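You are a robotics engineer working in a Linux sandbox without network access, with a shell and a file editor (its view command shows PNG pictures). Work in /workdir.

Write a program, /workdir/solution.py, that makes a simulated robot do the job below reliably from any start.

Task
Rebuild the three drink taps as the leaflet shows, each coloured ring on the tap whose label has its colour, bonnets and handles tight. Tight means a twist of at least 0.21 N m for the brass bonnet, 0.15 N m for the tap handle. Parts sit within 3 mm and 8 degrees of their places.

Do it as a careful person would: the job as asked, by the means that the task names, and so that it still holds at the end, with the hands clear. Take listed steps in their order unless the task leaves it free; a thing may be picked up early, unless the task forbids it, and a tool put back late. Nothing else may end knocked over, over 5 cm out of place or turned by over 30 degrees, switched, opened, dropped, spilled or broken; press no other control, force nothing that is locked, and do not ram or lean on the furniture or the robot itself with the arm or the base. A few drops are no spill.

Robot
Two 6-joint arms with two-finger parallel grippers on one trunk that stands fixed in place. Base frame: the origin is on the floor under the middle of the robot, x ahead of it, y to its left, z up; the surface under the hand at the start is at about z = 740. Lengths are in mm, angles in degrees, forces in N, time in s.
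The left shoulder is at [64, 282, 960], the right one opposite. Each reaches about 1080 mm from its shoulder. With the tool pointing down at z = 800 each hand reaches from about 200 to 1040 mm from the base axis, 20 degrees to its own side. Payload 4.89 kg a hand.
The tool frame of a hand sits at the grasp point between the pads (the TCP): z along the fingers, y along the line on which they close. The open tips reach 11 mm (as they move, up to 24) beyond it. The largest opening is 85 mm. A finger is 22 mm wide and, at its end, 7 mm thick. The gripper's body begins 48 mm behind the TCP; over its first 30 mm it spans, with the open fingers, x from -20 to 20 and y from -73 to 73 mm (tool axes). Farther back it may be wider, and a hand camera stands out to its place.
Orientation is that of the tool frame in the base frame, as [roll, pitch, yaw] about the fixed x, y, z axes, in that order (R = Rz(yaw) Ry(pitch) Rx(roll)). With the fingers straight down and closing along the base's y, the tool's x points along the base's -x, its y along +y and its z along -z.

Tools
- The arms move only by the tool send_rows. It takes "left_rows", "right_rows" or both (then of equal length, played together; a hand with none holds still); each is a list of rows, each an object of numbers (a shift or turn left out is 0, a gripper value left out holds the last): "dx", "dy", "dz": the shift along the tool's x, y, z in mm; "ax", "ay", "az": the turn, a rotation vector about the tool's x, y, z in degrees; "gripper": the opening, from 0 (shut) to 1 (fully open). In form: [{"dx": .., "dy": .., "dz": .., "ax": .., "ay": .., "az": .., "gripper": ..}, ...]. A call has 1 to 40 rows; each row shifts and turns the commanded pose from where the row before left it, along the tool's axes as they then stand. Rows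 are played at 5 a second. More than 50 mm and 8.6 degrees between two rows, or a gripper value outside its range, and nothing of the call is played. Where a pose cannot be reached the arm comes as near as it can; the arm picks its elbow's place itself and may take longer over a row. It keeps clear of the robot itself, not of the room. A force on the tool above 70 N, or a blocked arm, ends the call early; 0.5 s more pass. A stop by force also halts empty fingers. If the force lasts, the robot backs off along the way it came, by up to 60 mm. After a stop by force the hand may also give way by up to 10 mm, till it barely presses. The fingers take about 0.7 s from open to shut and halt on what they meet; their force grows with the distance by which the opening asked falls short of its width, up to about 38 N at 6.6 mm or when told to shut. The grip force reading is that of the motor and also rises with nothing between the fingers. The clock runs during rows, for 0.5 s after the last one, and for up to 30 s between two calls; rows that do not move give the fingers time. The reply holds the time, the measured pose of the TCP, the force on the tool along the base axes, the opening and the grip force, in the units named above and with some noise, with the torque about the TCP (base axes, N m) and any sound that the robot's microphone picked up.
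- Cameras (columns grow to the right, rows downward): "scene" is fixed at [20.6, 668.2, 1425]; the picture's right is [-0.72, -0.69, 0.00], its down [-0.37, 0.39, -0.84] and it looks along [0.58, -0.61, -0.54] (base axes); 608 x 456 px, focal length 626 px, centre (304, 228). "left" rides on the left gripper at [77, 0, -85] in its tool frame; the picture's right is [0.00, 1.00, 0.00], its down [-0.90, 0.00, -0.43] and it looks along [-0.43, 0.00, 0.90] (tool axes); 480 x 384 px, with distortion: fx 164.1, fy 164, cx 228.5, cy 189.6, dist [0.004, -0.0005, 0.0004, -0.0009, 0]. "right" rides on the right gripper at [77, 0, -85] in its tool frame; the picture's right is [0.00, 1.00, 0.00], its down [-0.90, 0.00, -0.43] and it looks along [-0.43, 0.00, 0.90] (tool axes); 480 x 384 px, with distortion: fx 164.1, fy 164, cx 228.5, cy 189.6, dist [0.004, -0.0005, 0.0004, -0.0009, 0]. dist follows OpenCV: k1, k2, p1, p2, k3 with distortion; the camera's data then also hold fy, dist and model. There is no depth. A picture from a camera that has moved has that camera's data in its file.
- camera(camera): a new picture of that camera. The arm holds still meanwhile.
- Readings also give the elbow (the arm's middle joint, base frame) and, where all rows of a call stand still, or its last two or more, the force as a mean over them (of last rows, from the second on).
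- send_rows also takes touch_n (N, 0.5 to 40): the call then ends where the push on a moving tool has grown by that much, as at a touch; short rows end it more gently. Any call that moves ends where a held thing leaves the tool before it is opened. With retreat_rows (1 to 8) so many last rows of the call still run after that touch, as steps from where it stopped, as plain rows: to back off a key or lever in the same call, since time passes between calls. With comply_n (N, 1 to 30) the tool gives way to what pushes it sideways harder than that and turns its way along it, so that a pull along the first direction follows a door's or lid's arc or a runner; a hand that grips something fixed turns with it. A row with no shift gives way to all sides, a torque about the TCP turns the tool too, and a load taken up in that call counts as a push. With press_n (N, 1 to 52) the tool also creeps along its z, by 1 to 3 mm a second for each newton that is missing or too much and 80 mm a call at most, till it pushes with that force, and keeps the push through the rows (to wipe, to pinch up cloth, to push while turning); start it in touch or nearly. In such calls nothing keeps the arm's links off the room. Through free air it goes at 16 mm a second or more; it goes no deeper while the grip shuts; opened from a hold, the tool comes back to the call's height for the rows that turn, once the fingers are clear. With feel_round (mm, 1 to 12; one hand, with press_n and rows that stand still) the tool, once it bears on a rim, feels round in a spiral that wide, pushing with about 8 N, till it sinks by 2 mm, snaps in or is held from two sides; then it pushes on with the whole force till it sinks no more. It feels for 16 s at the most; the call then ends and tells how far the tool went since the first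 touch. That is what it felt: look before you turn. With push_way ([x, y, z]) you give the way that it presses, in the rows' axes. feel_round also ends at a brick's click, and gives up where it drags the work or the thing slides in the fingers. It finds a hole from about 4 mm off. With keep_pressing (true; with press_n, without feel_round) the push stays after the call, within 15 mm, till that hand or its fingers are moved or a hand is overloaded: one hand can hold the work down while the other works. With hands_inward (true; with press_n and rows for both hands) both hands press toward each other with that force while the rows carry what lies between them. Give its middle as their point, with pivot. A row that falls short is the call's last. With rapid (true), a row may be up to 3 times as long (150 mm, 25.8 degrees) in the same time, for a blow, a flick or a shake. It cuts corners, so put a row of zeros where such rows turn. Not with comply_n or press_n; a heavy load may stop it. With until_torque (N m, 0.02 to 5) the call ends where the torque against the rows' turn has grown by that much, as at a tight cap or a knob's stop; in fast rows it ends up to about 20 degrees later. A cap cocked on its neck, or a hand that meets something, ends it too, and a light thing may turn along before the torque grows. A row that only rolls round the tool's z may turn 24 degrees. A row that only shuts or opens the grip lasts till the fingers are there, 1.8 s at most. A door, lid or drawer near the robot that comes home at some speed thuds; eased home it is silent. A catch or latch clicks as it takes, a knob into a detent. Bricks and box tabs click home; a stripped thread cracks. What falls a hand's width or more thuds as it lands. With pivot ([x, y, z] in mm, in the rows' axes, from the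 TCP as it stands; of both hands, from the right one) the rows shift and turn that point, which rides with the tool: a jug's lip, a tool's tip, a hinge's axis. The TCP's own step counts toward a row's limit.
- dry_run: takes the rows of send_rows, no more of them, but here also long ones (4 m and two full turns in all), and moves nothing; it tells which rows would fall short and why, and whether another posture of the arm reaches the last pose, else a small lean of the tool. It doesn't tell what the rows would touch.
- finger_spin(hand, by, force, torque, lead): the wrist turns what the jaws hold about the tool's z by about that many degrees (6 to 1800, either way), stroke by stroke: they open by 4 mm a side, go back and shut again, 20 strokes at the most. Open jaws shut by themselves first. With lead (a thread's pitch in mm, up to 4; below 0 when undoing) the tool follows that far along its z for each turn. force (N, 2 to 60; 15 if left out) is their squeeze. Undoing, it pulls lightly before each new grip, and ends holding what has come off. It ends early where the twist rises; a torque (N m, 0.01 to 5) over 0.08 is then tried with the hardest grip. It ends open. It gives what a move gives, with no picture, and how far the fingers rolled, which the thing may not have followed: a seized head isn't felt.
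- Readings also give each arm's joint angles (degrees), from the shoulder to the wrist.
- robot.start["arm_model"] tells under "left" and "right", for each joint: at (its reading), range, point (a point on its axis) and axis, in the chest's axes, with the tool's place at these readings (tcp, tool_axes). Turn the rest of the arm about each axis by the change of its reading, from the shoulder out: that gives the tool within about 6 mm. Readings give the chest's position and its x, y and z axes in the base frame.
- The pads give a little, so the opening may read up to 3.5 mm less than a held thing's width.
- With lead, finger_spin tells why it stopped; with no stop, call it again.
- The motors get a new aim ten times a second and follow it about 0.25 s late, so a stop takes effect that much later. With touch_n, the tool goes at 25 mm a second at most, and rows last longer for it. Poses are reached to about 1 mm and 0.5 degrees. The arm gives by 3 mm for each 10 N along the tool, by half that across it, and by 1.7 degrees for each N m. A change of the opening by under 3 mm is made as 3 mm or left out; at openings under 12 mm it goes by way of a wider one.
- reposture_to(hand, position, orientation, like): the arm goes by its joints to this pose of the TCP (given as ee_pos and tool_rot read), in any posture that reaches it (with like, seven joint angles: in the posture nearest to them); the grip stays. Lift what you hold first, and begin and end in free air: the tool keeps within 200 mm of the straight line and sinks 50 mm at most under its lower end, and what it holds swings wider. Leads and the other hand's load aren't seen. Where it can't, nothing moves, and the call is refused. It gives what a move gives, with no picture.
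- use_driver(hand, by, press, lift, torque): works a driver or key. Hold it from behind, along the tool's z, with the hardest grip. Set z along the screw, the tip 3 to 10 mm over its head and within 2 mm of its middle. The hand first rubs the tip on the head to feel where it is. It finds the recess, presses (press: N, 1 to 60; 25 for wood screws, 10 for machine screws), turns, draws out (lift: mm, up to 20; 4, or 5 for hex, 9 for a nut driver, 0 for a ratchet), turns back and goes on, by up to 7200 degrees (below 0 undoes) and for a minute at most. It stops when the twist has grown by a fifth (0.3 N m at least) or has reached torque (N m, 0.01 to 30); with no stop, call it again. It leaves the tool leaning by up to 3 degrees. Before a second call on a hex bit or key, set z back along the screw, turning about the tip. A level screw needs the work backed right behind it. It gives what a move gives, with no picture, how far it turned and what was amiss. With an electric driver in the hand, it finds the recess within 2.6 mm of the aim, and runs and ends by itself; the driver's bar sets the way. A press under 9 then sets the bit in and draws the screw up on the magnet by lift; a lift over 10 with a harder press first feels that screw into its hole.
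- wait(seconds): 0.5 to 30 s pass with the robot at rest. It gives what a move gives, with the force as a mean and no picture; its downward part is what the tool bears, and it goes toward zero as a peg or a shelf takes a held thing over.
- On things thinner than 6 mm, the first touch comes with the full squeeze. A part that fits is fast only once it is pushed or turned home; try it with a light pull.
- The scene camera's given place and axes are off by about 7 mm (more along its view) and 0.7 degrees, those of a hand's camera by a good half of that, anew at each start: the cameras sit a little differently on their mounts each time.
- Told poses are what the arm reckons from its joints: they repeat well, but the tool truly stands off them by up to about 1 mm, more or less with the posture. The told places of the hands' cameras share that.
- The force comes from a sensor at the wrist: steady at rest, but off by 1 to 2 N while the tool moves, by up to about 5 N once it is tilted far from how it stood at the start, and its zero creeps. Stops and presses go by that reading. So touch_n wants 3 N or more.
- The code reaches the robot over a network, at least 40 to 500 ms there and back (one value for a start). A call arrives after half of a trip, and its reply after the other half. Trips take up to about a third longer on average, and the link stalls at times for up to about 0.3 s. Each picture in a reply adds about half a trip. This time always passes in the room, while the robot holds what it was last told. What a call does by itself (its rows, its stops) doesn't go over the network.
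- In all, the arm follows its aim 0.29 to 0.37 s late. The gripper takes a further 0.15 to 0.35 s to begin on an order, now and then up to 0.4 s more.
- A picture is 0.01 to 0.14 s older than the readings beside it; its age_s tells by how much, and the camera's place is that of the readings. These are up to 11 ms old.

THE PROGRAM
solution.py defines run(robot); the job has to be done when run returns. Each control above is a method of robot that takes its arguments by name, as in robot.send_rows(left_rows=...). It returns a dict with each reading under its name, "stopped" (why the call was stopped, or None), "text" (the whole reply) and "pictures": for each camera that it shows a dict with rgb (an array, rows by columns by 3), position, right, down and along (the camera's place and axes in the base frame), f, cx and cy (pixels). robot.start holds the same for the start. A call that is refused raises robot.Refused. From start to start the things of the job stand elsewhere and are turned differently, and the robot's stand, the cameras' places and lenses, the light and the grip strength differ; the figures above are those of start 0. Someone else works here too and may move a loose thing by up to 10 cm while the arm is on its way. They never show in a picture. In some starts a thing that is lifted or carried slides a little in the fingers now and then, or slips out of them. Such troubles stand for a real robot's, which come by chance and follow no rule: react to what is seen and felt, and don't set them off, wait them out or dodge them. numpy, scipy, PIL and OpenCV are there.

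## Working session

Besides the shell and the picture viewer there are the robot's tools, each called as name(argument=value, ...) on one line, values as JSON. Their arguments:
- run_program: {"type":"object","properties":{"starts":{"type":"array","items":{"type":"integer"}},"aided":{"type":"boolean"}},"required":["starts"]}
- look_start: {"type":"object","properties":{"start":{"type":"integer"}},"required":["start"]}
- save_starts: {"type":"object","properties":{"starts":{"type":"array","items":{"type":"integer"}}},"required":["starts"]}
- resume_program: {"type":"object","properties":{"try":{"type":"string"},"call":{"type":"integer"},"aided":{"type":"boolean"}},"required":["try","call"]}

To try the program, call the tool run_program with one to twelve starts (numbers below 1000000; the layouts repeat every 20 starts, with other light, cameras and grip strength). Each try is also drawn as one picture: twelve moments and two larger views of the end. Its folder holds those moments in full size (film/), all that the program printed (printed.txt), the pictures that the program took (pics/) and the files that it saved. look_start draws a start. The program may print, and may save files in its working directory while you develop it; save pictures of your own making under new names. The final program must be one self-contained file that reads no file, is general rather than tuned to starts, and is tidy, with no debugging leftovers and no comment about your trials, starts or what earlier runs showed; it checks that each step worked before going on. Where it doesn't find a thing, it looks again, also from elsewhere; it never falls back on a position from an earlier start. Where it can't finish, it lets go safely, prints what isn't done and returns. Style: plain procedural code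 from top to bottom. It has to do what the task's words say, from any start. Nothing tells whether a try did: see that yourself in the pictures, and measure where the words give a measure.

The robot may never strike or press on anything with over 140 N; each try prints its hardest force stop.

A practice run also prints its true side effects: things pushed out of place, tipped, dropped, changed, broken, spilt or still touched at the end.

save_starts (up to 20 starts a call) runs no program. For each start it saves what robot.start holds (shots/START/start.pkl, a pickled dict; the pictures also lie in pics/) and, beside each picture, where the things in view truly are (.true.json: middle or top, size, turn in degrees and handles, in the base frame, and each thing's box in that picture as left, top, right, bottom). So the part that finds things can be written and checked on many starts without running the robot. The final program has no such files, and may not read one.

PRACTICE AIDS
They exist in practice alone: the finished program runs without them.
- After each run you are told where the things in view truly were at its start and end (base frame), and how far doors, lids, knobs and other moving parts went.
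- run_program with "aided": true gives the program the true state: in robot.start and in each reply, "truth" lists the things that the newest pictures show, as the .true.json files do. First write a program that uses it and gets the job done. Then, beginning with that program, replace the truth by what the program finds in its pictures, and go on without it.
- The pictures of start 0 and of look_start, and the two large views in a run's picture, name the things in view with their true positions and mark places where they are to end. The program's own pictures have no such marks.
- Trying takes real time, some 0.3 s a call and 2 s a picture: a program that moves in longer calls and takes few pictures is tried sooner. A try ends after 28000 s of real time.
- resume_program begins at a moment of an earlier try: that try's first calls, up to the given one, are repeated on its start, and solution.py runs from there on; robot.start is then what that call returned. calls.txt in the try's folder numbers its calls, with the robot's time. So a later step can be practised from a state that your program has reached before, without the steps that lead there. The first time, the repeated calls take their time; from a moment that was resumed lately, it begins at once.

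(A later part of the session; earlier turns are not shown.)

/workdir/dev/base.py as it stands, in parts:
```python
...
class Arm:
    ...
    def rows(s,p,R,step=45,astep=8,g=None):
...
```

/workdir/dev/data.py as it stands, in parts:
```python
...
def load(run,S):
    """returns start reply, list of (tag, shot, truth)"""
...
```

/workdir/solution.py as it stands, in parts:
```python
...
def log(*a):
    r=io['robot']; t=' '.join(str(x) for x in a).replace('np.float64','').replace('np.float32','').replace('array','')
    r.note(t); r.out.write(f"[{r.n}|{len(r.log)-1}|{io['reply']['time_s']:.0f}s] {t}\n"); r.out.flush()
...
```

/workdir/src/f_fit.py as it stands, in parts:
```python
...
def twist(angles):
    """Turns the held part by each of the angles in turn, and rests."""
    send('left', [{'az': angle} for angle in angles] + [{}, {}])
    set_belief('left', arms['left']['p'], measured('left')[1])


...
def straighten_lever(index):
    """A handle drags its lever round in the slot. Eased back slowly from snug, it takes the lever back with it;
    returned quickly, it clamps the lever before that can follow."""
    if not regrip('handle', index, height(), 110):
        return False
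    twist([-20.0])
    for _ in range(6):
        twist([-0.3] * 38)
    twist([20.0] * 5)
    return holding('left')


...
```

View /workdir/runs/058_start556/film.png

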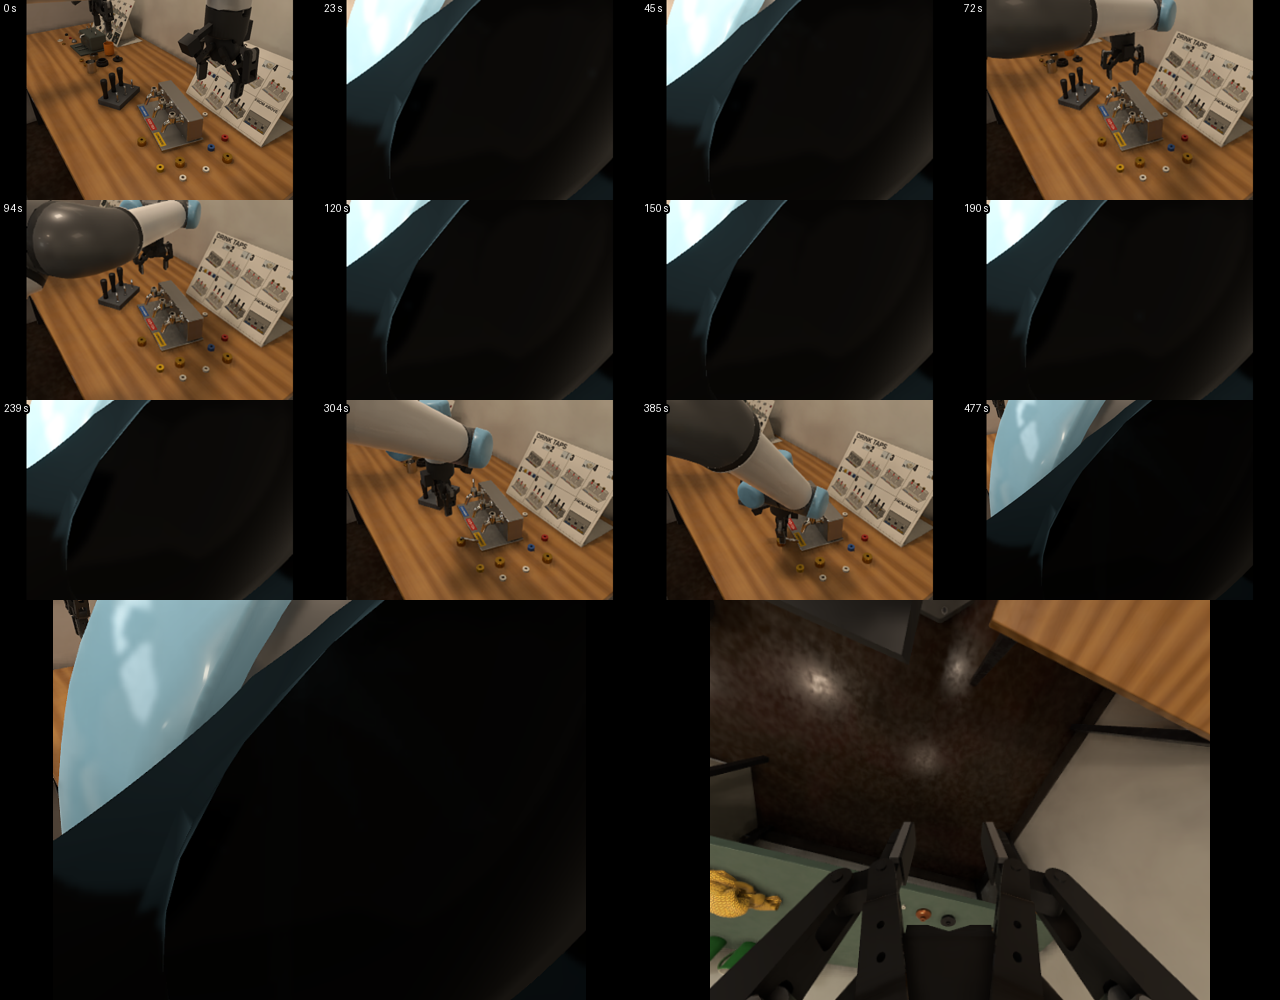

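```bash
cd /workdir && python - <<'E'
import cv2,glob,numpy as np
fs=sorted(glob.glob('runs/058_start556/pics/*_left.png')+glob.glob('runs/058_start556/pics/*_right.png'))
print([f.split('/')[-1] for f in fs[-22:]])
sel=[fs[-1],fs[-2],fs[-4]]
ims=[cv2.resize(cv2.imread(f)[60:330,100:370],None,fx=2.2,fy=2.2,interpolation=cv2.INTER_CUBIC) for f in sel]
cv2.imwrite('/tmp/l556.png',np.hstack(ims))
E
grep -n "^LYING" -A8 src/a_motion.py; grep -n "def pick" -B3 -A42 src/e_pick.py; grep -n "def take_height" -A8 src/*.py;  grep -n "def approach" -A22 src/e_pick.py; grep -l "thud" runs/058_start*/log.txt
```

```text
['198_left.png', '204_right.png', '210_left.png', '215_left.png', '218_left.png', '223_right.png', '228_right.png', '235_left.png', '237_left.png', '242_right.png', '248_left.png', '253_left.png', '259_right.png', '263_right.png', '270_left.png', '272_left.png', '278_right.png', '283_left.png', '289_left.png', '291_left.png', '296_right.png', '302_left.png']
68:LYING = {'lever': dict(half=32, axis=6.5, slope=-4, grips=((-14, 12.8), (14, 7.9)), top=35,
69-                       profile=((-26, 6, 4), (-14, 4, 6), (0, 8, 4), (14, 5, 4), (26, 6, 3.3))),
70-         'handle': dict(half=46, axis=10.5, slope=3, grips=((-37, 20.0), (30, 28.3)), top=33.5,
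71-                        profile=((-37, 9, 10), (-18, 10, 9), (4, 12, 11.5), (30, 14, 14)))}
72-HAND_OVER_AT = (480.0, 50.0, 1100.0)
73-# For each thread: the TCP's height for turning it, how many degrees it runs freely at the least and as a rule, the step
74-# in which it is tightened, and the twists (N m) that are safely tight and that are aimed for. A handle pulls its lever
75-# up against the bonnet and eases the bonnet's seat, so the bonnet is made much tighter than the handle.
76-THREAD = {'bonnet': dict(hold=871, least=720, free=1040, step=5.0, twists=(0.27, 0.62)),
106-    return unmasked(picture(hand))
107-
108-
109:def pick(hand, kind, xy, width=None, tilt=0.0):
110-    """Goes down round a part, the hand leaning by tilt, and grips it."""
111-    sine = np.sin(np.radians(tilt))
112-    xy, take = xy + 21 * sine * direction(arms[hand]['yaw']), take_height(kind, xy) + 10 * abs(sine)
113-    move(hand, (*xy, take + 20), lean=turn_y(tilt), settle=True)
114-    move(hand, (*xy, take), lean=turn_y(tilt), step=5, touch_n=6)
115-    log('take touched' if measured(hand)[0][2] > take + 3 else 'down', measured(hand)[0][2] - take)  #D
116-    return measured(hand)[0][2] < take + 3 and seize(hand, kind, width)
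117-
118-
119-def draw_clear(hand, kind, at, grasps):
120-    """Takes a part that lies against something by its near side, the hand leaning back, and stands it on a free spot.
121-
122-    Each of the grasps is a yaw and the part's width that way."""
123-    lean, take = turn_y(LEAN_BACK), take_height(kind, at) + 3
124-    rooms = [clearance(place((*at, yaw), lean.apply(hand_points(width + 12)) + [-SET_BACK, 0, take])).min()
125-             for yaw, width in grasps]
126-    yaw, width = grasps[np.argmax(rooms)]
127-    log('ODD draw', kind, local(world['head'], (*at, 0))[:2].round(), round(yaw - world['head'][2]), width, round(max(rooms), 1))  #D
128-    if max(rooms) < -3:
129-        raise RuntimeError('the hand has no room round the %s' % kind)
130-    world['fallen'].add(kind)
131-    xy = at - SET_BACK * direction(yaw)
132-    travel(hand, xy, world['safe'], yaw, opening=width + 12)
133-    for z in (world['safe'], take + 20):
134-        move_freely(hand, (*xy, z), yaw, lean=lean, settle=True)
135-    move(hand, (*xy, take), yaw, lean, step=5, touch_n=6)
136-    log('ODD down', measured(hand)[0][2] - take)  #D
137-    seize(hand, kind, width)
138-    move_freely(hand, (*xy, take + LOW_CARRY), yaw, lean=lean)
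139-    move_freely(hand, (*(xy - 40 * direction(yaw)), take + LOW_CARRY), yaw, lean=lean)
140-    if still_holding(hand):
141-        set_down(hand)
142-    else:
143-        look_around(hand, at)
144-
145-
146-def take_part(hand, part):
147-    """Takes an upright part off the table. False if it is not there, or not in the jaws afterwards."""
148-    kind, shape = part['kind'], shape_of(part['kind'])
149-    forget(part)
150-    yaw = grasp_yaw(hand, part['at'], HOLD[shape], wrist_yaw(hand, part['at'], world['head'][2] + 90))
151-    if not has_room(kind, part['at'], yaw):
src/e_pick.py:95:def take_height(kind, xy):
src/e_pick.py-96-    return HOLD[shape_of(kind)]['take'] + floor((*xy, 0)) - TABLE
src/e_pick.py-97-
src/e_pick.py-98-
src/e_pick.py-99-def has_room(kind, xy, yaw):
src/e_pick.py-100-    return hand_room(xy, take_height(kind, xy), yaw, HOLD[shape_of(kind)]['opening']) > -1
src/e_pick.py-101-
src/e_pick.py-102-
src/e_pick.py-103-def approach(hand, kind, xy, yaw):
103:def approach(hand, kind, xy, yaw):
104-    """Brings the open hand close over a loose part and looks between the fingers."""
105-    travel(hand, xy, take_height(kind, xy) + 36, yaw, opening=HOLD[shape_of(kind)]['opening'])
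106-    return unmasked(picture(hand))
107-
108-
109-def pick(hand, kind, xy, width=None, tilt=0.0):
110-    """Goes down round a part, the hand leaning by tilt, and grips it."""
111-    sine = np.sin(np.radians(tilt))
112-    xy, take = xy + 21 * sine * direction(arms[hand]['yaw']), take_height(kind, xy) + 10 * abs(sine)
113-    move(hand, (*xy, take + 20), lean=turn_y(tilt), settle=True)
114-    move(hand, (*xy, take), lean=turn_y(tilt), step=5, touch_n=6)
115-    log('take touched' if measured(hand)[0][2] > take + 3 else 'down', measured(hand)[0][2] - take)  #D
116-    return measured(hand)[0][2] < take + 3 and seize(hand, kind, width)
117-
118-
119-def draw_clear(hand, kind, at, grasps):
120-    """Takes a part that lies against something by its near side, the hand leaning back, and stands it on a free spot.
121-
122-    Each of the grasps is a yaw and the part's width that way."""
123-    lean, take = turn_y(LEAN_BACK), take_height(kind, at) + 3
124-    rooms = [clearance(place((*at, yaw), lean.apply(hand_points(width + 12)) + [-SET_BACK, 0, take])).min()
125-             for yaw, width in grasps]
runs/058_start544/log.txt
```

View /tmp/l556.png

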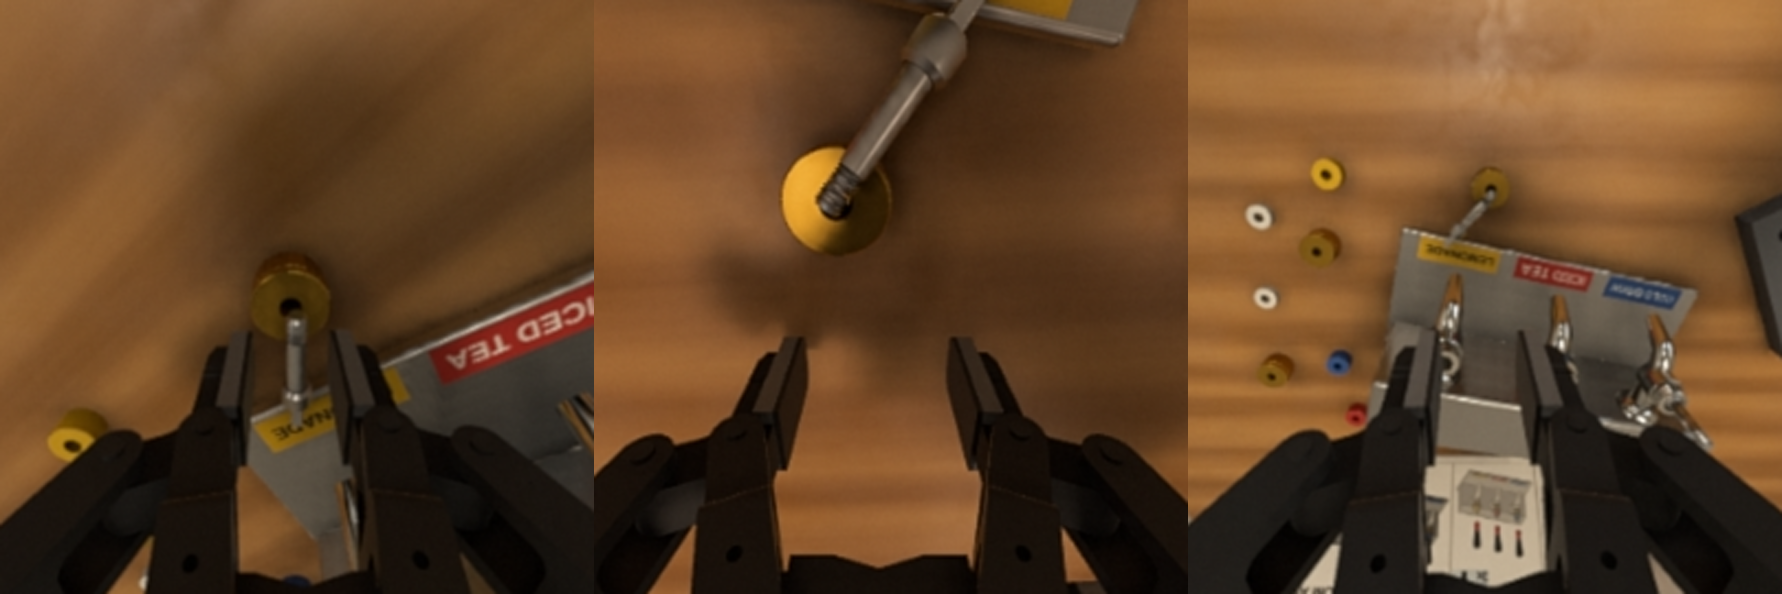

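```bash
cd /workdir && python - <<'E'
p='src/f_fit.py'; s=open(p).read()
old='''    twist([-20.0])
    for _ in range(6):
        twist([-0.3] * 38)
    twist([20.0] * 5)
'''
new='''    twist([-20.0] + [-0.3] * 237)
    twist([22.0] * 4)
'''
assert old in s
open(p,'w').write(s.replace(old,new))
E
sh build.sh final && python dev/lint.py solution.py; cp solution.py v/solution_059.py; diff v/solution_056.py solution.py; grep -n "truth\|log(\|open(\|pickle" solution.py
```

```text
1401 solution.py
unused globals []
longest 129
1335,1336c1335,1336
<     twist([-20.0] + [-0.5] * 80)
<     twist([20.0] * 3)
---
>     twist([-20.0] + [-0.3] * 237)
>     twist([22.0] * 4)
218:    red, green, blue = np.moveaxis(np.log((smooth + 6) / (arm['wood'] + 6)), 2, 0)
```

run_program(starts=[560,561,562,563,564,565,566,567,568,569])

```text
start 560: the program ran to its end; ended at 1451 s after 652 calls; force stops 0; side effects: none; picture: runs/059_start560/film.png
truly, at the start (base frame, mm): tap head middle [653.0, 103.0, 796.0], turned -86.0 degrees; tap lever middle [584.0, 330.0, 777.0], turned -81.0 degrees; nylon bush middle [580.0, -323.0, 744.0], turned -110.0 degrees; blue ring middle [441.0, 145.0, 747.0], turned 56.0 degrees; tap lever middle [643.0, 340.0, 777.0], turned -81.0 degrees; nylon bush middle [714.0, -236.0, 744.0], turned 24.0 degrees; red ring middle [688.0, -85.0, 747.0], turned -43.0 degrees; tap lever middle [703.0, 349.0, 777.0], turned -81.0 degrees; nylon bush middle [530.0, 78.0, 744.0], turned -54.0 degrees; yellow ring middle [598.0, -109.0, 747.0], turned 36.0 degrees; brass bonnet middle [529.0, -66.0, 750.0], turned -173.0 degrees; tap handle middle [575.0, 389.0, 810.0], turned 99.0 degrees; brass bonnet middle [720.0, -292.0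, 750.0], turned 48.0 degrees; tap handle middle [634.0, 399.0, 810.0], turned 99.0 degrees; brass bonnet middle [542.0, -137.0, 750.0], turned -3.0 degrees; tap handle middle [693.0, 409.0, 810.0], turned 99.0 degrees
truly, at the end (base frame, mm): tap head middle [651.0, 102.0, 796.0], turned -86.0 degrees; blue ring middle [624.0, 190.0, 872.0], turned 54.0 degrees; red ring middle [631.0, 100.0, 872.0], turned -139.0 degrees; tap lever middle [637.0, 11.0, 861.0], turned -83.0 degrees; yellow ring middle [636.0, 11.0, 872.0], turned 37.0 degrees; brass bonnet middle [625.0, 191.0, 854.0], turned -179.0 degrees; tap handle middle [625.0, 191.0, 925.0], turned -35.0 degrees; brass bonnet middle [637.0, 11.0, 854.0], turned 115.0 degrees; tap handle middle [631.0, 101.0, 925.0], turned -30.0 degrees; brass bonnet middle [631.0, 101.0, 854.0], turned -21.0 degrees; tap handle middle [637.0, 11.0, 925.0], turned -37.0 degrees; catch cup middle [515.0, 660.0, 769.0], turned -90.0 degrees; thumb nut middle [515.0, 740.0, 747.0], turned 90.0 degrees; grind collar middle [595.0, 705.0, 755.0], turned 90.0 degrees; drying rack middle [639.0, 369.0, 758.0], turned -81.0 degrees

start 561: the program ran to its end; ended at 1403 s after 629 calls; force stops 0; side effects: none; picture: runs/059_start561/film.png
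truly, at the start (base frame, mm): tap head middle [584.0, 63.0, 796.0], turned -13.0 degrees; tap lever middle [675.0, 245.0, 777.0], turned -74.0 degrees; nylon bush middle [823.0, 7.0, 744.0], turned 172.0 degrees; blue ring middle [594.0, -375.0, 747.0], turned -20.0 degrees; tap lever middle [732.0, 261.0, 777.0], turned -74.0 degrees; nylon bush middle [771.0, -279.0, 744.0], turned 47.0 degrees; red ring middle [557.0, -227.0, 747.0], turned -128.0 degrees; tap lever middle [790.0, 278.0, 777.0], turned -74.0 degrees; nylon bush middle [717.0, -239.0, 744.0], turned 24.0 degrees; yellow ring middle [584.0, -110.0, 747.0], turned 57.0 degrees; brass bonnet middle [501.0, -303.0, 750.0], turned -174.0 degrees; tap handle middle [658.0, 302.0, 810.0], turned 106.0 degrees; brass bonnet middle [721.0, -102.0, 750.0], turned 36.0 degrees; tap handle middle [716.0, 319.0, 810.0], turned 106.0 degrees; brass bonnet middle [805.0, -87.0, 750.0], turned 65.0 degrees; tap handle middle [773.0, 336.0, 810.0], turned 106.0 degrees
truly, at the end (base frame, mm): tap head middle [586.0, 62.0, 796.0], turned -13.0 degrees; blue ring middle [494.0, 63.0, 872.0], turned -22.0 degrees; red ring middle [582.0, 43.0, 872.0], turned -130.0 degrees; yellow ring middle [669.0, 22.0, 872.0], turned 61.0 degrees; brass bonnet middle [581.0, 42.0, 854.0], turned 177.0 degrees; tap handle middle [493.0, 63.0, 925.0], turned 27.0 degrees; brass bonnet middle [493.0, 63.0, 854.0], turned -1.0 degrees; tap handle middle [581.0, 42.0, 925.0], turned 46.0 degrees; brass bonnet middle [669.0, 22.0, 854.0], turned 28.0 degrees; tap handle middle [669.0, 22.0, 925.0], turned 46.0 degrees

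start 562: the program ran to its end; ended at 1375 s after 660 calls; force stops 0; side effects: none; picture: runs/059_start562/film.png
truly, at the start (base frame, mm): tap head middle [635.0, -20.0, 796.0], turned -78.0 degrees; tap lever middle [622.0, 332.0, 777.0], turned -122.0 degrees; nylon bush middle [473.0, 204.0, 744.0], turned -179.0 degrees; blue ring middle [479.0, 29.0, 747.0], turned 59.0 degrees; tap lever middle [673.0, 300.0, 777.0], turned -122.0 degrees; nylon bush middle [700.0, -319.0, 744.0], turned -59.0 degrees; red ring middle [523.0, -288.0, 747.0], turned 30.0 degrees; tap lever middle [724.0, 268.0, 777.0], turned -122.0 degrees; nylon bush middle [631.0, -259.0, 744.0], turned -102.0 degrees; yellow ring middle [735.0, -217.0, 747.0], turned 78.0 degrees; brass bonnet middle [377.0, -8.0, 750.0], turned -176.0 degrees; tap handle middle [655.0, 383.0, 810.0], turned 58.0 degrees; brass bonnet middle [478.0, -129.0, 750.0], turned 6.0 degrees; tap handle middle [705.0, 351.0, 810.0], turned 58.0 degrees; brass bonnet middle [379.0, -89.0, 750.0], turned 178.0 degrees; tap handle middle [756.0, 319.0, 810.0], turned 58.0 degrees
truly, at the end (base frame, mm): tap head middle [635.0, -20.0, 796.0], turned -78.0 degrees; blue ring middle [596.0, 63.0, 872.0], turned 45.0 degrees; red ring middle [615.0, -24.0, 872.0], turned 32.0 degrees; yellow ring middle [634.0, -113.0, 872.0], turned 82.0 degrees; brass bonnet middle [596.0, 63.0, 854.0], turned -160.0 degrees; tap handle middle [596.0, 63.0, 925.0], turned -24.0 degrees; brass bonnet middle [634.0, -113.0, 854.0], turned -4.0 degrees; tap handle middle [615.0, -25.0, 925.0], turned -22.0 degrees; brass bonnet middle [615.0, -25.0, 854.0], turned 170.0 degrees; tap handle middle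 [634.0, -113.0, 925.0], turned -29.0 degrees

start 563: the program ran to its end; ended at 1370 s after 676 calls; force stops 0; side effects: none; picture: runs/059_start563/film.png
truly, at the start (base frame, mm): tap head middle [493.0, -48.0, 796.0], turned -175.0 degrees; tap lever middle [624.0, 250.0, 777.0], turned -73.0 degrees; nylon bush middle [674.0, 39.0, 744.0], turned 163.0 degrees; blue ring middle [640.0, -283.0, 747.0], turned 84.0 degrees; tap lever middle [681.0, 268.0, 777.0], turned -73.0 degrees; nylon bush middle [724.0, -2.0, 744.0], turned -68.0 degrees; red ring middle [568.0, -284.0, 747.0], turned -140.0 degrees; tap lever middle [739.0, 285.0, 777.0], turned -73.0 degrees; nylon bush middle [713.0, -178.0, 744.0], turned 53.0 degrees; yellow ring middle [690.0, -282.0, 747.0], turned 123.0 degrees; brass bonnet middle [600.0, -208.0, 750.0], turned -104.0 degrees; tap handle middle [606.0, 308.0, 810.0], turned 107.0 degrees; brass bonnet middle [652.0, -349.0, 750.0], turned -94.0 degrees; tap handle middle [664.0, 325.0, 810.0], turned 107.0 degrees; brass bonnet middle [465.0, -325.0, 750.0], turned 21.0 degrees; tap handle middle [721.0, 343.0, 810.0], turned 107.0 degrees
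truly, at the end (base frame, mm): tap head middle [493.0, -48.0, 796.0], turned -175.0 degrees; blue ring middle [581.0, -20.0, 872.0], turned 166.0 degrees; red ring middle [492.0, -27.0, 872.0], turned -44.0 degrees; yellow ring middle [402.0, -36.0, 872.0], turned 125.0 degrees; brass bonnet middle [581.0, -20.0, 854.0], turned -62.0 degrees; tap handle middle [581.0, -19.0, 925.0], turned -125.0 degrees; brass bonnet middle [402.0, -36.0, 854.0], turned 128.0 degrees; tap handle middle [492.0, -28.0, 925.0], turned -119.0 degrees; brass bonnet middle [492.0, -28.0, 854.0], turned 5.0 degrees; tap handle middle [402.0, -36.0, 925.0], turned -125.0 degrees; catch cup middle [515.0, 560.0, 769.0], turned -90.0 degrees; grind collar middle [595.0, 605.0, 755.0], turned 90.0 degrees; ring burr middle [590.0, 705.0, 754.0], turned -90.0 degrees

start 564: the program ran to its end; ended at 1212 s after 598 calls; force stops 0; side effects: none; picture: runs/059_start564/film.png
truly, at the start (base frame, mm): tap head middle [591.0, 26.0, 796.0], turned 79.0 degrees; tap lever middle [479.0, 277.0, 777.0], turned -112.0 degrees; nylon bush middle [447.0, 123.0, 744.0], turned -179.0 degrees; blue ring middle [639.0, -165.0, 747.0], turned 17.0 degrees; tap lever middle [534.0, 254.0, 777.0], turned -112.0 degrees; nylon bush middle [584.0, -257.0, 744.0], turned 81.0 degrees; red ring middle [431.0, -109.0, 747.0], turned -113.0 degrees; tap lever middle [590.0, 232.0, 777.0], turned -112.0 degrees; nylon bush middle [799.0, 73.0, 744.0], turned 88.0 degrees; yellow ring middle [701.0, -167.0, 747.0], turned 2.0 degrees; brass bonnet middle [360.0, -143.0, 750.0], turned 81.0 degrees; tap handle middle [502.0, 333.0, 810.0], turned 68.0 degrees; brass bonnet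 middle [519.0, -229.0, 750.0], turned 150.0 degrees; tap handle middle [557.0, 310.0, 810.0], turned 68.0 degrees; brass bonnet middle [522.0, -287.0, 750.0], turned 151.0 degrees; tap handle middle [613.0, 287.0, 810.0], turned 68.0 degrees
truly, at the end (base frame, mm): tap head middle [591.0, 27.0, 796.0], turned 79.0 degrees; blue ring middle [595.0, -66.0, 872.0], turned -72.0 degrees; red ring middle [611.0, 22.0, 872.0], turned 75.0 degrees; yellow ring middle [628.0, 111.0, 872.0], turned 13.0 degrees; brass bonnet middle [594.0, -66.0, 854.0], turned 71.0 degrees; tap handle middle [594.0, -66.0, 925.0], turned 134.0 degrees; brass bonnet middle [611.0, 23.0, 854.0], turned 88.0 degrees; tap handle middle [611.0, 23.0, 925.0], turned 130.0 degrees; brass bonnet middle [628.0, 111.0, 855.0], turned -166.0 degrees; tap handle middle [628.0, 111.0, 925.0], turned -44.0 degrees; catch cup middle [515.0, 610.0, 769.0], turned -90.0 degrees; thumb nut middle [515.0, 690.0, 747.0], turned 90.0 degrees; grind collar middle [595.0, 655.0, 755.0], turned 90.0 degrees; drying rack middle [546.0, 282.0, 758.0], turned -112.0 degrees

start 565: the program ran to its end; ended at 1411 s after 655 calls; force stops 0; side effects: none; picture: runs/059_start565/film.png
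truly, at the start (base frame, mm): tap head middle [594.0, 61.0, 796.0], turned -92.0 degrees; tap lever middle [600.0, 312.0, 777.0], turned -88.0 degrees; nylon bush middle [374.0, 6.0, 744.0], turned -81.0 degrees; blue ring middle [394.0, -68.0, 747.0], turned 84.0 degrees; tap lever middle [660.0, 314.0, 777.0], turned -88.0 degrees; nylon bush middle [530.0, -136.0, 744.0], turned 149.0 degrees; red ring middle [620.0, -192.0, 747.0], turned 149.0 degrees; tap lever middle [720.0, 315.0, 777.0], turned -88.0 degrees; nylon bush middle [742.0, -15.0, 744.0], turned 49.0 degrees; yellow ring middle [727.0, -386.0, 747.0], turned 100.0 degrees; brass bonnet middle [384.0, -301.0, 750.0], turned 53.0 degrees; tap handle middle [598.0, 372.0, 810.0], turned 92.0 degrees; brass bonnet middle [441.0, 17.0, 750.0], turned -97.0 degrees; tap handle middle [658.0, 374.0, 810.0], turned 92.0 degrees; brass bonnet middle [722.0, -283.0, 750.0], turned -159.0 degrees; tap handle middle [718.0, 375.0, 810.0], turned 92.0 degrees
truly, at the end (base frame, mm): tap head middle [594.0, 61.0, 796.0], turned -92.0 degrees; blue ring middle [577.0, 152.0, 872.0], turned 87.0 degrees; red ring middle [575.0, 61.0, 872.0], turned 149.0 degrees; tap lever middle [571.0, -29.0, 861.0], turned -94.0 degrees; yellow ring middle [572.0, -29.0, 872.0], turned 104.0 degrees; brass bonnet middle [574.0, 61.0, 854.0], turned 42.0 degrees; tap handle middle [576.0, 151.0, 925.0], turned -42.0 degrees; brass bonnet middle [576.0, 151.0, 854.0], turned -111.0 degrees; tap handle middle [574.0, 61.0, 925.0], turned -45.0 degrees; brass bonnet middle [571.0, -29.0, 854.0], turned -171.0 degrees; tap handle middle [571.0, -29.0, 925.0], turned -43.0 degrees

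start 566: the program ran to its end; ended at 1336 s after 673 calls; force stops 0; side effects: none; picture: runs/059_start566/film.png
truly, at the start (base frame, mm): tap head middle [647.0, -12.0, 796.0], turned -103.0 degrees; tap lever middle [562.0, 228.0, 777.0], turned -69.0 degrees; nylon bush middle [734.0, -216.0, 744.0], turned 95.0 degrees; blue ring middle [471.0, -268.0, 747.0], turned 113.0 degrees; tap lever middle [619.0, 250.0, 777.0], turned -69.0 degrees; nylon bush middle [389.0, -158.0, 744.0], turned -107.0 degrees; red ring middle [480.0, -73.0, 747.0], turned 61.0 degrees; tap lever middle [675.0, 271.0, 777.0], turned -69.0 degrees; nylon bush middle [451.0, -149.0, 744.0], turned 68.0 degrees; yellow ring middle [369.0, -99.0, 747.0], turned -131.0 degrees; brass bonnet middle [648.0, -307.0, 750.0], turned 37.0 degrees; tap handle middle [541.0, 285.0, 810.0], turned 111.0 degrees; brass bonnet middle [665.0, -396.0, 750.0], turned 110.0 degrees; tap handle middle [597.0, 306.0, 810.0], turned 111.0 degrees; brass bonnet middle [556.0, -296.0, 750.0], turned -68.0 degrees; tap handle middle [653.0, 327.0, 810.0], turned 111.0 degrees
truly, at the end (base frame, mm): tap head middle [646.0, -13.0, 796.0], turned -103.0 degrees; blue ring middle [647.0, 80.0, 872.0], turned 117.0 degrees; red ring middle [627.0, -8.0, 872.0], turned 61.0 degrees; yellow ring middle [606.0, -96.0, 872.0], turned -131.0 degrees; brass bonnet middle [627.0, -8.0, 854.0], turned 21.0 degrees; tap handle middle [647.0, 80.0, 925.0], turned -50.0 degrees; brass bonnet middle [607.0, -96.0, 854.0], turned 97.0 degrees; tap handle middle [627.0, -8.0, 925.0], turned -55.0 degrees; brass bonnet middle [647.0, 80.0, 854.0], turned -78.0 degrees; tap handle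 middle [607.0, -96.0, 925.0], turned -49.0 degrees; catch cup middle [515.0, 560.0, 769.0], turned -90.0 degrees; thumb nut middle [515.0, 640.0, 747.0], turned 90.0 degrees; ring burr middle [590.0, 705.0, 754.0], turned -90.0 degrees

start 567: the program ran to its end; ended at 1373 s after 686 calls; force stops 0; side effects: none; picture: runs/059_start567/film.png
truly, at the start (base frame, mm): tap head middle [604.0, 55.0, 796.0], turned -72.0 degrees; tap lever middle [535.0, 331.0, 777.0], turned -109.0 degrees; nylon bush middle [673.0, -205.0, 744.0], turned 149.0 degrees; blue ring middle [594.0, -200.0, 747.0], turned 58.0 degrees; tap lever middle [592.0, 311.0, 777.0], turned -109.0 degrees; nylon bush middle [431.0, 48.0, 744.0], turned -125.0 degrees; red ring middle [726.0, -270.0, 747.0], turned -158.0 degrees; tap lever middle [649.0, 292.0, 777.0], turned -109.0 degrees; nylon bush middle [681.0, -149.0, 744.0], turned 110.0 degrees; yellow ring middle [534.0, -277.0, 747.0], turned -178.0 degrees; brass bonnet middle [397.0, -258.0, 750.0], turned 137.0 degrees; tap handle middle [555.0, 387.0, 810.0], turned 71.0 degrees; brass bonnet middle [478.0, -291.0, 750.0], turned 21.0 degrees; tap handle middle [611.0, 368.0, 810.0], turned 71.0 degrees; brass bonnet middle [537.0, -339.0, 750.0], turned -11.0 degrees; tap handle middle [668.0, 348.0, 810.0], turned 71.0 degrees
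truly, at the end (base frame, mm): tap head middle [602.0, 57.0, 796.0], turned -73.0 degrees; blue ring middle [556.0, 137.0, 872.0], turned 60.0 degrees; red ring middle [583.0, 51.0, 872.0], turned -160.0 degrees; yellow ring middle [609.0, -35.0, 872.0], turned -177.0 degrees; brass bonnet middle [557.0, 137.0, 854.0], turned 108.0 degrees; tap handle middle [557.0, 137.0, 925.0], turned -24.0 degrees; brass bonnet middle [583.0, 51.0, 854.0], turned 10.0 degrees; tap handle middle [583.0, 51.0, 925.0], turned -28.0 degrees; brass bonnet middle [610.0, -35.0, 854.0], turned -31.0 degrees; tap handle middle [610.0, -35.0, 925.0], turned -26.0 degrees; grind collar middle [595.0, 655.0, 755.0], turned 90.0 degrees; drying rack middle [602.0, 339.0, 758.0], turned -109.0 degrees

start 568: the program ran to its end; ended at 1211 s after 611 calls; force stops 0; side effects: none; picture: runs/059_start568/film.png
truly, at the start (base frame, mm): tap head middle [531.0, 35.0, 796.0], turned 12.0 degrees; tap lever middle [530.0, 274.0, 777.0], turned -115.0 degrees; nylon bush middle [715.0, -245.0, 744.0], turned -43.0 degrees; blue ring middle [533.0, -114.0, 747.0], turned 24.0 degrees; tap lever middle [585.0, 249.0, 777.0], turned -115.0 degrees; nylon bush middle [634.0, -253.0, 744.0], turned -90.0 degrees; red ring middle [641.0, -116.0, 747.0], turned -79.0 degrees; tap lever middle [639.0, 223.0, 777.0], turned -115.0 degrees; nylon bush middle [581.0, -152.0, 744.0], turned 118.0 degrees; yellow ring middle [613.0, -206.0, 747.0], turned -42.0 degrees; brass bonnet middle [489.0, -309.0, 750.0], turned -121.0 degrees; tap handle middle [556.0, 328.0, 810.0], turned 65.0 degrees; brass bonnet middle [650.0, -423.0, 750.0], turned 155.0 degrees; tap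 handle middle [610.0, 303.0, 810.0], turned 65.0 degrees; brass bonnet middle [434.0, -192.0, 750.0], turned 27.0 degrees; tap handle middle [664.0, 277.0, 810.0], turned 65.0 degrees
truly, at the end (base frame, mm): tap head middle [530.0, 36.0, 796.0], turned 12.0 degrees; blue ring middle [448.0, -3.0, 872.0], turned 27.0 degrees; red ring middle [535.0, 16.0, 872.0], turned -77.0 degrees; yellow ring middle [622.0, 35.0, 872.0], turned -37.0 degrees; brass bonnet middle [535.0, 16.0, 854.0], turned -129.0 degrees; tap handle middle [447.0, -3.0, 925.0], turned 66.0 degrees; brass bonnet middle [623.0, 35.0, 854.0], turned 143.0 degrees; tap handle middle [535.0, 16.0, 925.0], turned 77.0 degrees; brass bonnet middle [447.0, -3.0, 854.0], turned 20.0 degrees; tap handle middle [623.0, 35.0, 925.0], turned 66.0 degrees; knobbed lid middle [690.0, 605.0, 754.0], turned -90.0 degrees

start 569: the program ran to its end; ended at 1360 s after 663 calls; force stops 0; side effects: none; picture: runs/059_start569/film.png
truly, at the start (base frame, mm): tap head middle [642.0, 84.0, 796.0], turned -100.0 degrees; tap lever middle [654.0, 315.0, 777.0], turned -90.0 degrees; nylon bush middle [615.0, -145.0, 744.0], turned -165.0 degrees; blue ring middle [479.0, -87.0, 747.0], turned -105.0 degrees; tap lever middle [714.0, 315.0, 777.0], turned -90.0 degrees; nylon bush middle [681.0, -239.0, 744.0], turned 140.0 degrees; red ring middle [676.0, -287.0, 747.0], turned 117.0 degrees; tap lever middle [774.0, 315.0, 777.0], turned -90.0 degrees; nylon bush middle [721.0, -136.0, 744.0], turned -78.0 degrees; yellow ring middle [481.0, -18.0, 747.0], turned 151.0 degrees; brass bonnet middle [430.0, 128.0, 750.0], turned -114.0 degrees; tap handle middle [654.0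, 375.0, 810.0], turned 90.0 degrees; brass bonnet middle [525.0, -182.0, 750.0], turned -3.0 degrees; tap handle middle [714.0, 375.0, 810.0], turned 90.0 degrees; brass bonnet middle [396.0, 12.0, 750.0], turned -92.0 degrees; tap handle middle [774.0, 375.0, 810.0], turned 90.0 degrees
truly, at the end (base frame, mm): tap head middle [641.0, 84.0, 796.0], turned -100.0 degrees; blue ring middle [636.0, 176.0, 872.0], turned -105.0 degrees; red ring middle [621.0, 87.0, 872.0], turned 121.0 degrees; yellow ring middle [605.0, -1.0, 872.0], turned 152.0 degrees; brass bonnet middle [636.0, 176.0, 854.0], turned -121.0 degrees; tap handle middle [636.0, 176.0, 925.0], turned -38.0 degrees; brass bonnet middle [606.0, -2.0, 854.0], turned -16.0 degrees; tap handle middle [621.0, 88.0, 925.0], turned -37.0 degrees; brass bonnet middle [621.0, 87.0, 854.0], turned -99.0 degrees; tap handle middle [606.0, -1.0, 925.0], turned -46.0 degrees
```

```bash
cd /workdir; cmp solution.py runs/059_start560/solution.py && echo "solution.py is the file that ran"; for s in 560 561 562 563 564 565 566 567 568 569; do echo "$s: printed $(wc -c < runs/059_start$s/printed.txt) bytes"; done
python - <<'E'
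import pickle,glob,collections,numpy as np
# bonnet height in aided runs: after tightening, and the turn left to the seat when 855 was last read
final=collections.Counter(); gaps=[]
for f in sorted(glob.glob('runs/05[368]_start*/log.pkl')):
    L=pickle.load(open(f,'rb')); seq=[]
    for n,kw,r in L:
        if n=='note':
            t=kw[0]
            if t.startswith('== bonnet'): seq=[]
            if t.startswith('S bonnet') and seq:
                final[seq[-1][0]]+=1
                yaws=np.degrees(np.unwrap(np.radians([s[1] for s in seq[-25:]])))
                hi=[(round(abs(y-yaws[-1])),s[0]) for s,y in zip(seq[-25:],yaws)]
                gaps.append((f.split('/')[1],[g for g,z in hi if z==855][-1:],[g for g,z in hi if z==854][:1]))
            continue
        if r.get('truth'):
            p=np.array(r['left_ee_pos'])
            for x in r['truth']:
                if x['name']=='brass bonnet' and np.hypot(*(np.array(x['centre'][:2])-p[:2]))<8 and 840<x['centre'][2]<865: seq.append((x['centre'][2],x['yaw']))
print(final); print(gaps[:40])
E
```

```text
solution.py is the file that ran
560: printed 0 bytes
561: printed 0 bytes
562: printed 0 bytes
563: printed 0 bytes
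564: printed 0 bytes
565: printed 0 bytes
566: printed 0 bytes
567: printed 0 bytes
568: printed 0 bytes
569: printed 0 bytesTraceback (most recent call last):
  File "<stdin>", line 17, in <module>
KeyError: 'left_ee_pos'
```

View /workdir/runs/059_start564/film.png

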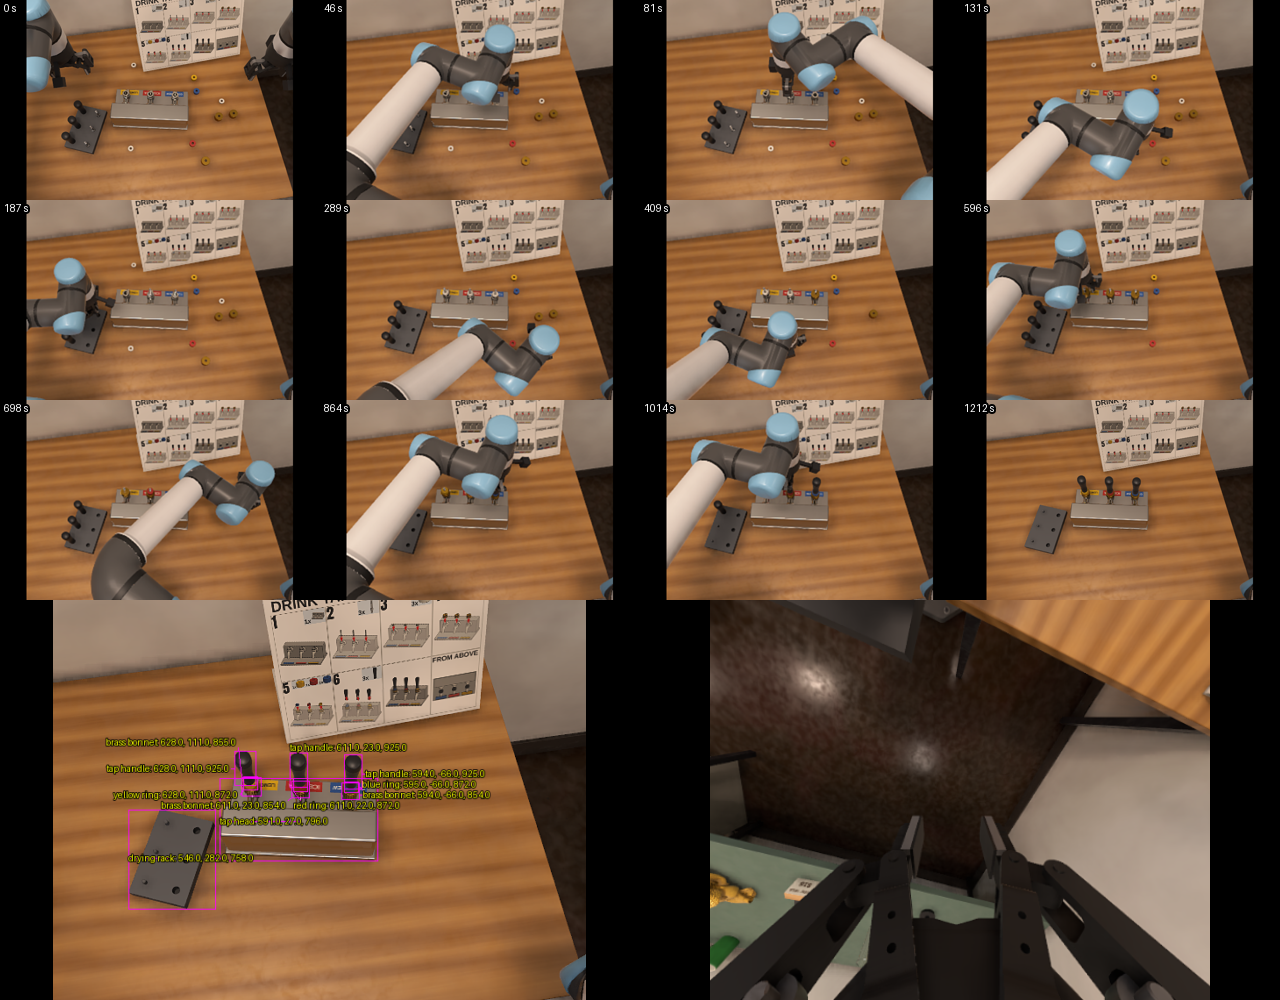

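```bash
cd /workdir && python - <<'E'
import pickle,glob,collections,numpy as np
final=collections.Counter(); rows=[]
for f in sorted(glob.glob('runs/05[368]_start*/log.pkl')):
    L=pickle.load(open(f,'rb')); seq=[]
    for n,kw,r in L:
        if n=='note':
            t=kw[0]
            if t.startswith('== bonnet'): seq=[]
            if t.startswith('S bonnet') and seq:
                final[seq[-1][0]]+=1
                tail=seq[-30:]; yaws=np.degrees(np.unwrap(np.radians([s[1] for s in tail])))
                last855=[(round(abs(y-yaws[-1])),round(s[2],2)) for s,y in zip(tail,yaws) if s[0]==855][-1:]
                rows.append(last855)
            continue
        if r.get('truth') and 'left_ee_pos' in r:
            p=np.array(r['left_ee_pos'])
            for x in r['truth']:
                if x['name']=='brass bonnet' and np.hypot(*(np.array(x['centre'][:2])-p[:2]))<8 and 840<x['centre'][2]<865:
                    seq.append((x['centre'][2],x['yaw'],r['left_moment'][2]))
print('height once tight',final); print('last 855 reading: (degrees before the end, twist)',rows)
E
echo; for s in 560 561 562 563 564 565 566 567 568 569; do echo "$s $(wc -l < runs/059_start$s/calls.txt) calls, $(ls runs/059_start$s/pics/*.png | wc -l) pictures"; done
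awk '{d=$2-p; p=$2; if ($2>530 && $2<690) printf "%s:%.1f%s ", $1, d, ($4=="camera"?"c":"")}' runs/059_start564/calls.txt
```

```text
height once tight Counter({854.0: 51})
last 855 reading: (degrees before the end, twist) [[(82, -0.01)], [], [(108, 0.04)], [], [], [], [(163, -0.02)], [(164, -0.02)], [(165, 0.03)], [(85, 0.01)], [(99, 0.0)], [(100, 0.03)], [(107, -0.02)], [(106, -0.05)], [(230, -0.02)], [(163, -0.01)], [(162, 0.02)], [(167, 0.0)], [], [], [], [], [(99, -0.01)], [(99, 0.02)], [], [], [(231, -0.01)], [], [(101, 0.0)], [], [], [(81, -0.01)], [], [(164, -0.01)], [(162, 0.02)], [(165, 0.01)], [(162, 0.02)], [(164, 0.01)], [(168, 0.03)], [], [], [], [(95, 0.0)], [(100, 0.01)], [(99, 0.01)], [(229, 0.0)], [], [(232, -0.04)], [], [(101, 0.01)], []]

560 652 calls, 73 pictures
561 629 calls, 71 pictures
562 660 calls, 69 pictures
563 676 calls, 71 pictures
564 598 calls, 70 pictures
565 655 calls, 76 pictures
566 673 calls, 70 pictures
567 686 calls, 76 pictures
568 611 calls, 69 pictures
569 663 calls, 70 pictures
312:1.3 313:5.2 314:1.5 315:5.0 316:1.7 317:5.2 318:1.3 319:5.9 320:1.3 321:5.2 322:2.2 323:1.2 324:1.3 325:1.4 326:1.3 327:1.3 328:1.4 329:1.3 330:1.4 331:1.3 332:1.4 333:1.3 334:1.4 335:1.3 336:1.3 337:1.4 338:1.3 339:1.4 340:1.3 341:1.4 342:1.3 343:1.3 344:1.4 345:1.1 346:1.0 347:2.3 348:1.9 349:0.1c 350:1.6 351:1.8 352:2.2 353:1.2 354:1.1 355:1.6 356:1.7 357:1.5 358:0.1c 359:1.7 360:3.3 361:1.4 362:1.1 363:1.0 364:2.7 365:2.0 366:0.1c 367:1.6 368:1.5 369:2.2 370:1.2 371:1.5 372:1.6 373:1.6 374:1.8 375:1.5 376:0.1c 377:1.7 378:3.3 379:1.6 380:1.1 381:1.4 382:3.7 383:4.1 384:2.0 385:0.0c 386:1.6 387:1.8 388:1.3 389:1.4 390:1.9 391:1.6 392:1.7 393:1.6 394:1.9 395:4.2 396:4.3 397:2.0 398:0.1c 399:1.6 400:1.5 401:0.1c 
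```

```bash
cd /workdir && python - <<'E'
import re,glob
out=[]
for f in sorted(glob.glob('runs/058_start*/log.txt')):
    for l in open(f):
        if 'S handle' in l:
            b=[int(x) for x in re.findall(r'/B(-?\d+)',l)]
            out.append(max(abs((x-b[0]+180)%360-180) for x in b) if b else None)
print('bonnet movement (deg) from snug handle through the undo test:',out)
E
awk '{d=$2-p; p=$2; if ($2>1010) printf "%s:%.1f%s ", $1, d, ($4=="camera"?"c":"")}' runs/059_start564/calls.txt; echo; cmp solution.py v/solution_059.py && echo unchanged
```

```text
bonnet movement (deg) from snug handle through the undo test: [0, 0, 0, 0, 0, 0, 2, 0, 0, 0, 1, 1, 0, 1, 1, 1, 0, 0, 0, 0, 0]
535:8.7 536:8.7 537:8.8 538:8.7 539:8.8 540:1.9 541:1.4 542:1.3 543:1.3 544:1.2 545:1.0 546:2.4 547:1.7 548:0.1c 549:1.3 550:1.1 551:2.0 552:0.0c 553:2.5 554:2.2 555:1.5 556:1.3 557:3.8 558:1.6 559:0.0c 560:1.7 561:1.9 562:1.6 563:5.1 564:1.3 565:4.1 566:1.3 567:5.2 568:1.5 569:4.2 570:1.3 571:5.2 572:1.5 573:4.2 574:1.3 575:5.2 576:2.2 577:3.7 578:1.4 579:4.5 580:1.6 581:1.3 582:1.4 583:1.8 584:2.5 585:1.6 586:8.7 587:8.8 588:8.7 589:8.8 590:8.7 591:8.7 592:2.0 593:1.3 594:1.4 595:1.7 596:1.2 597:1.1 598:3.6 
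unchanged
```

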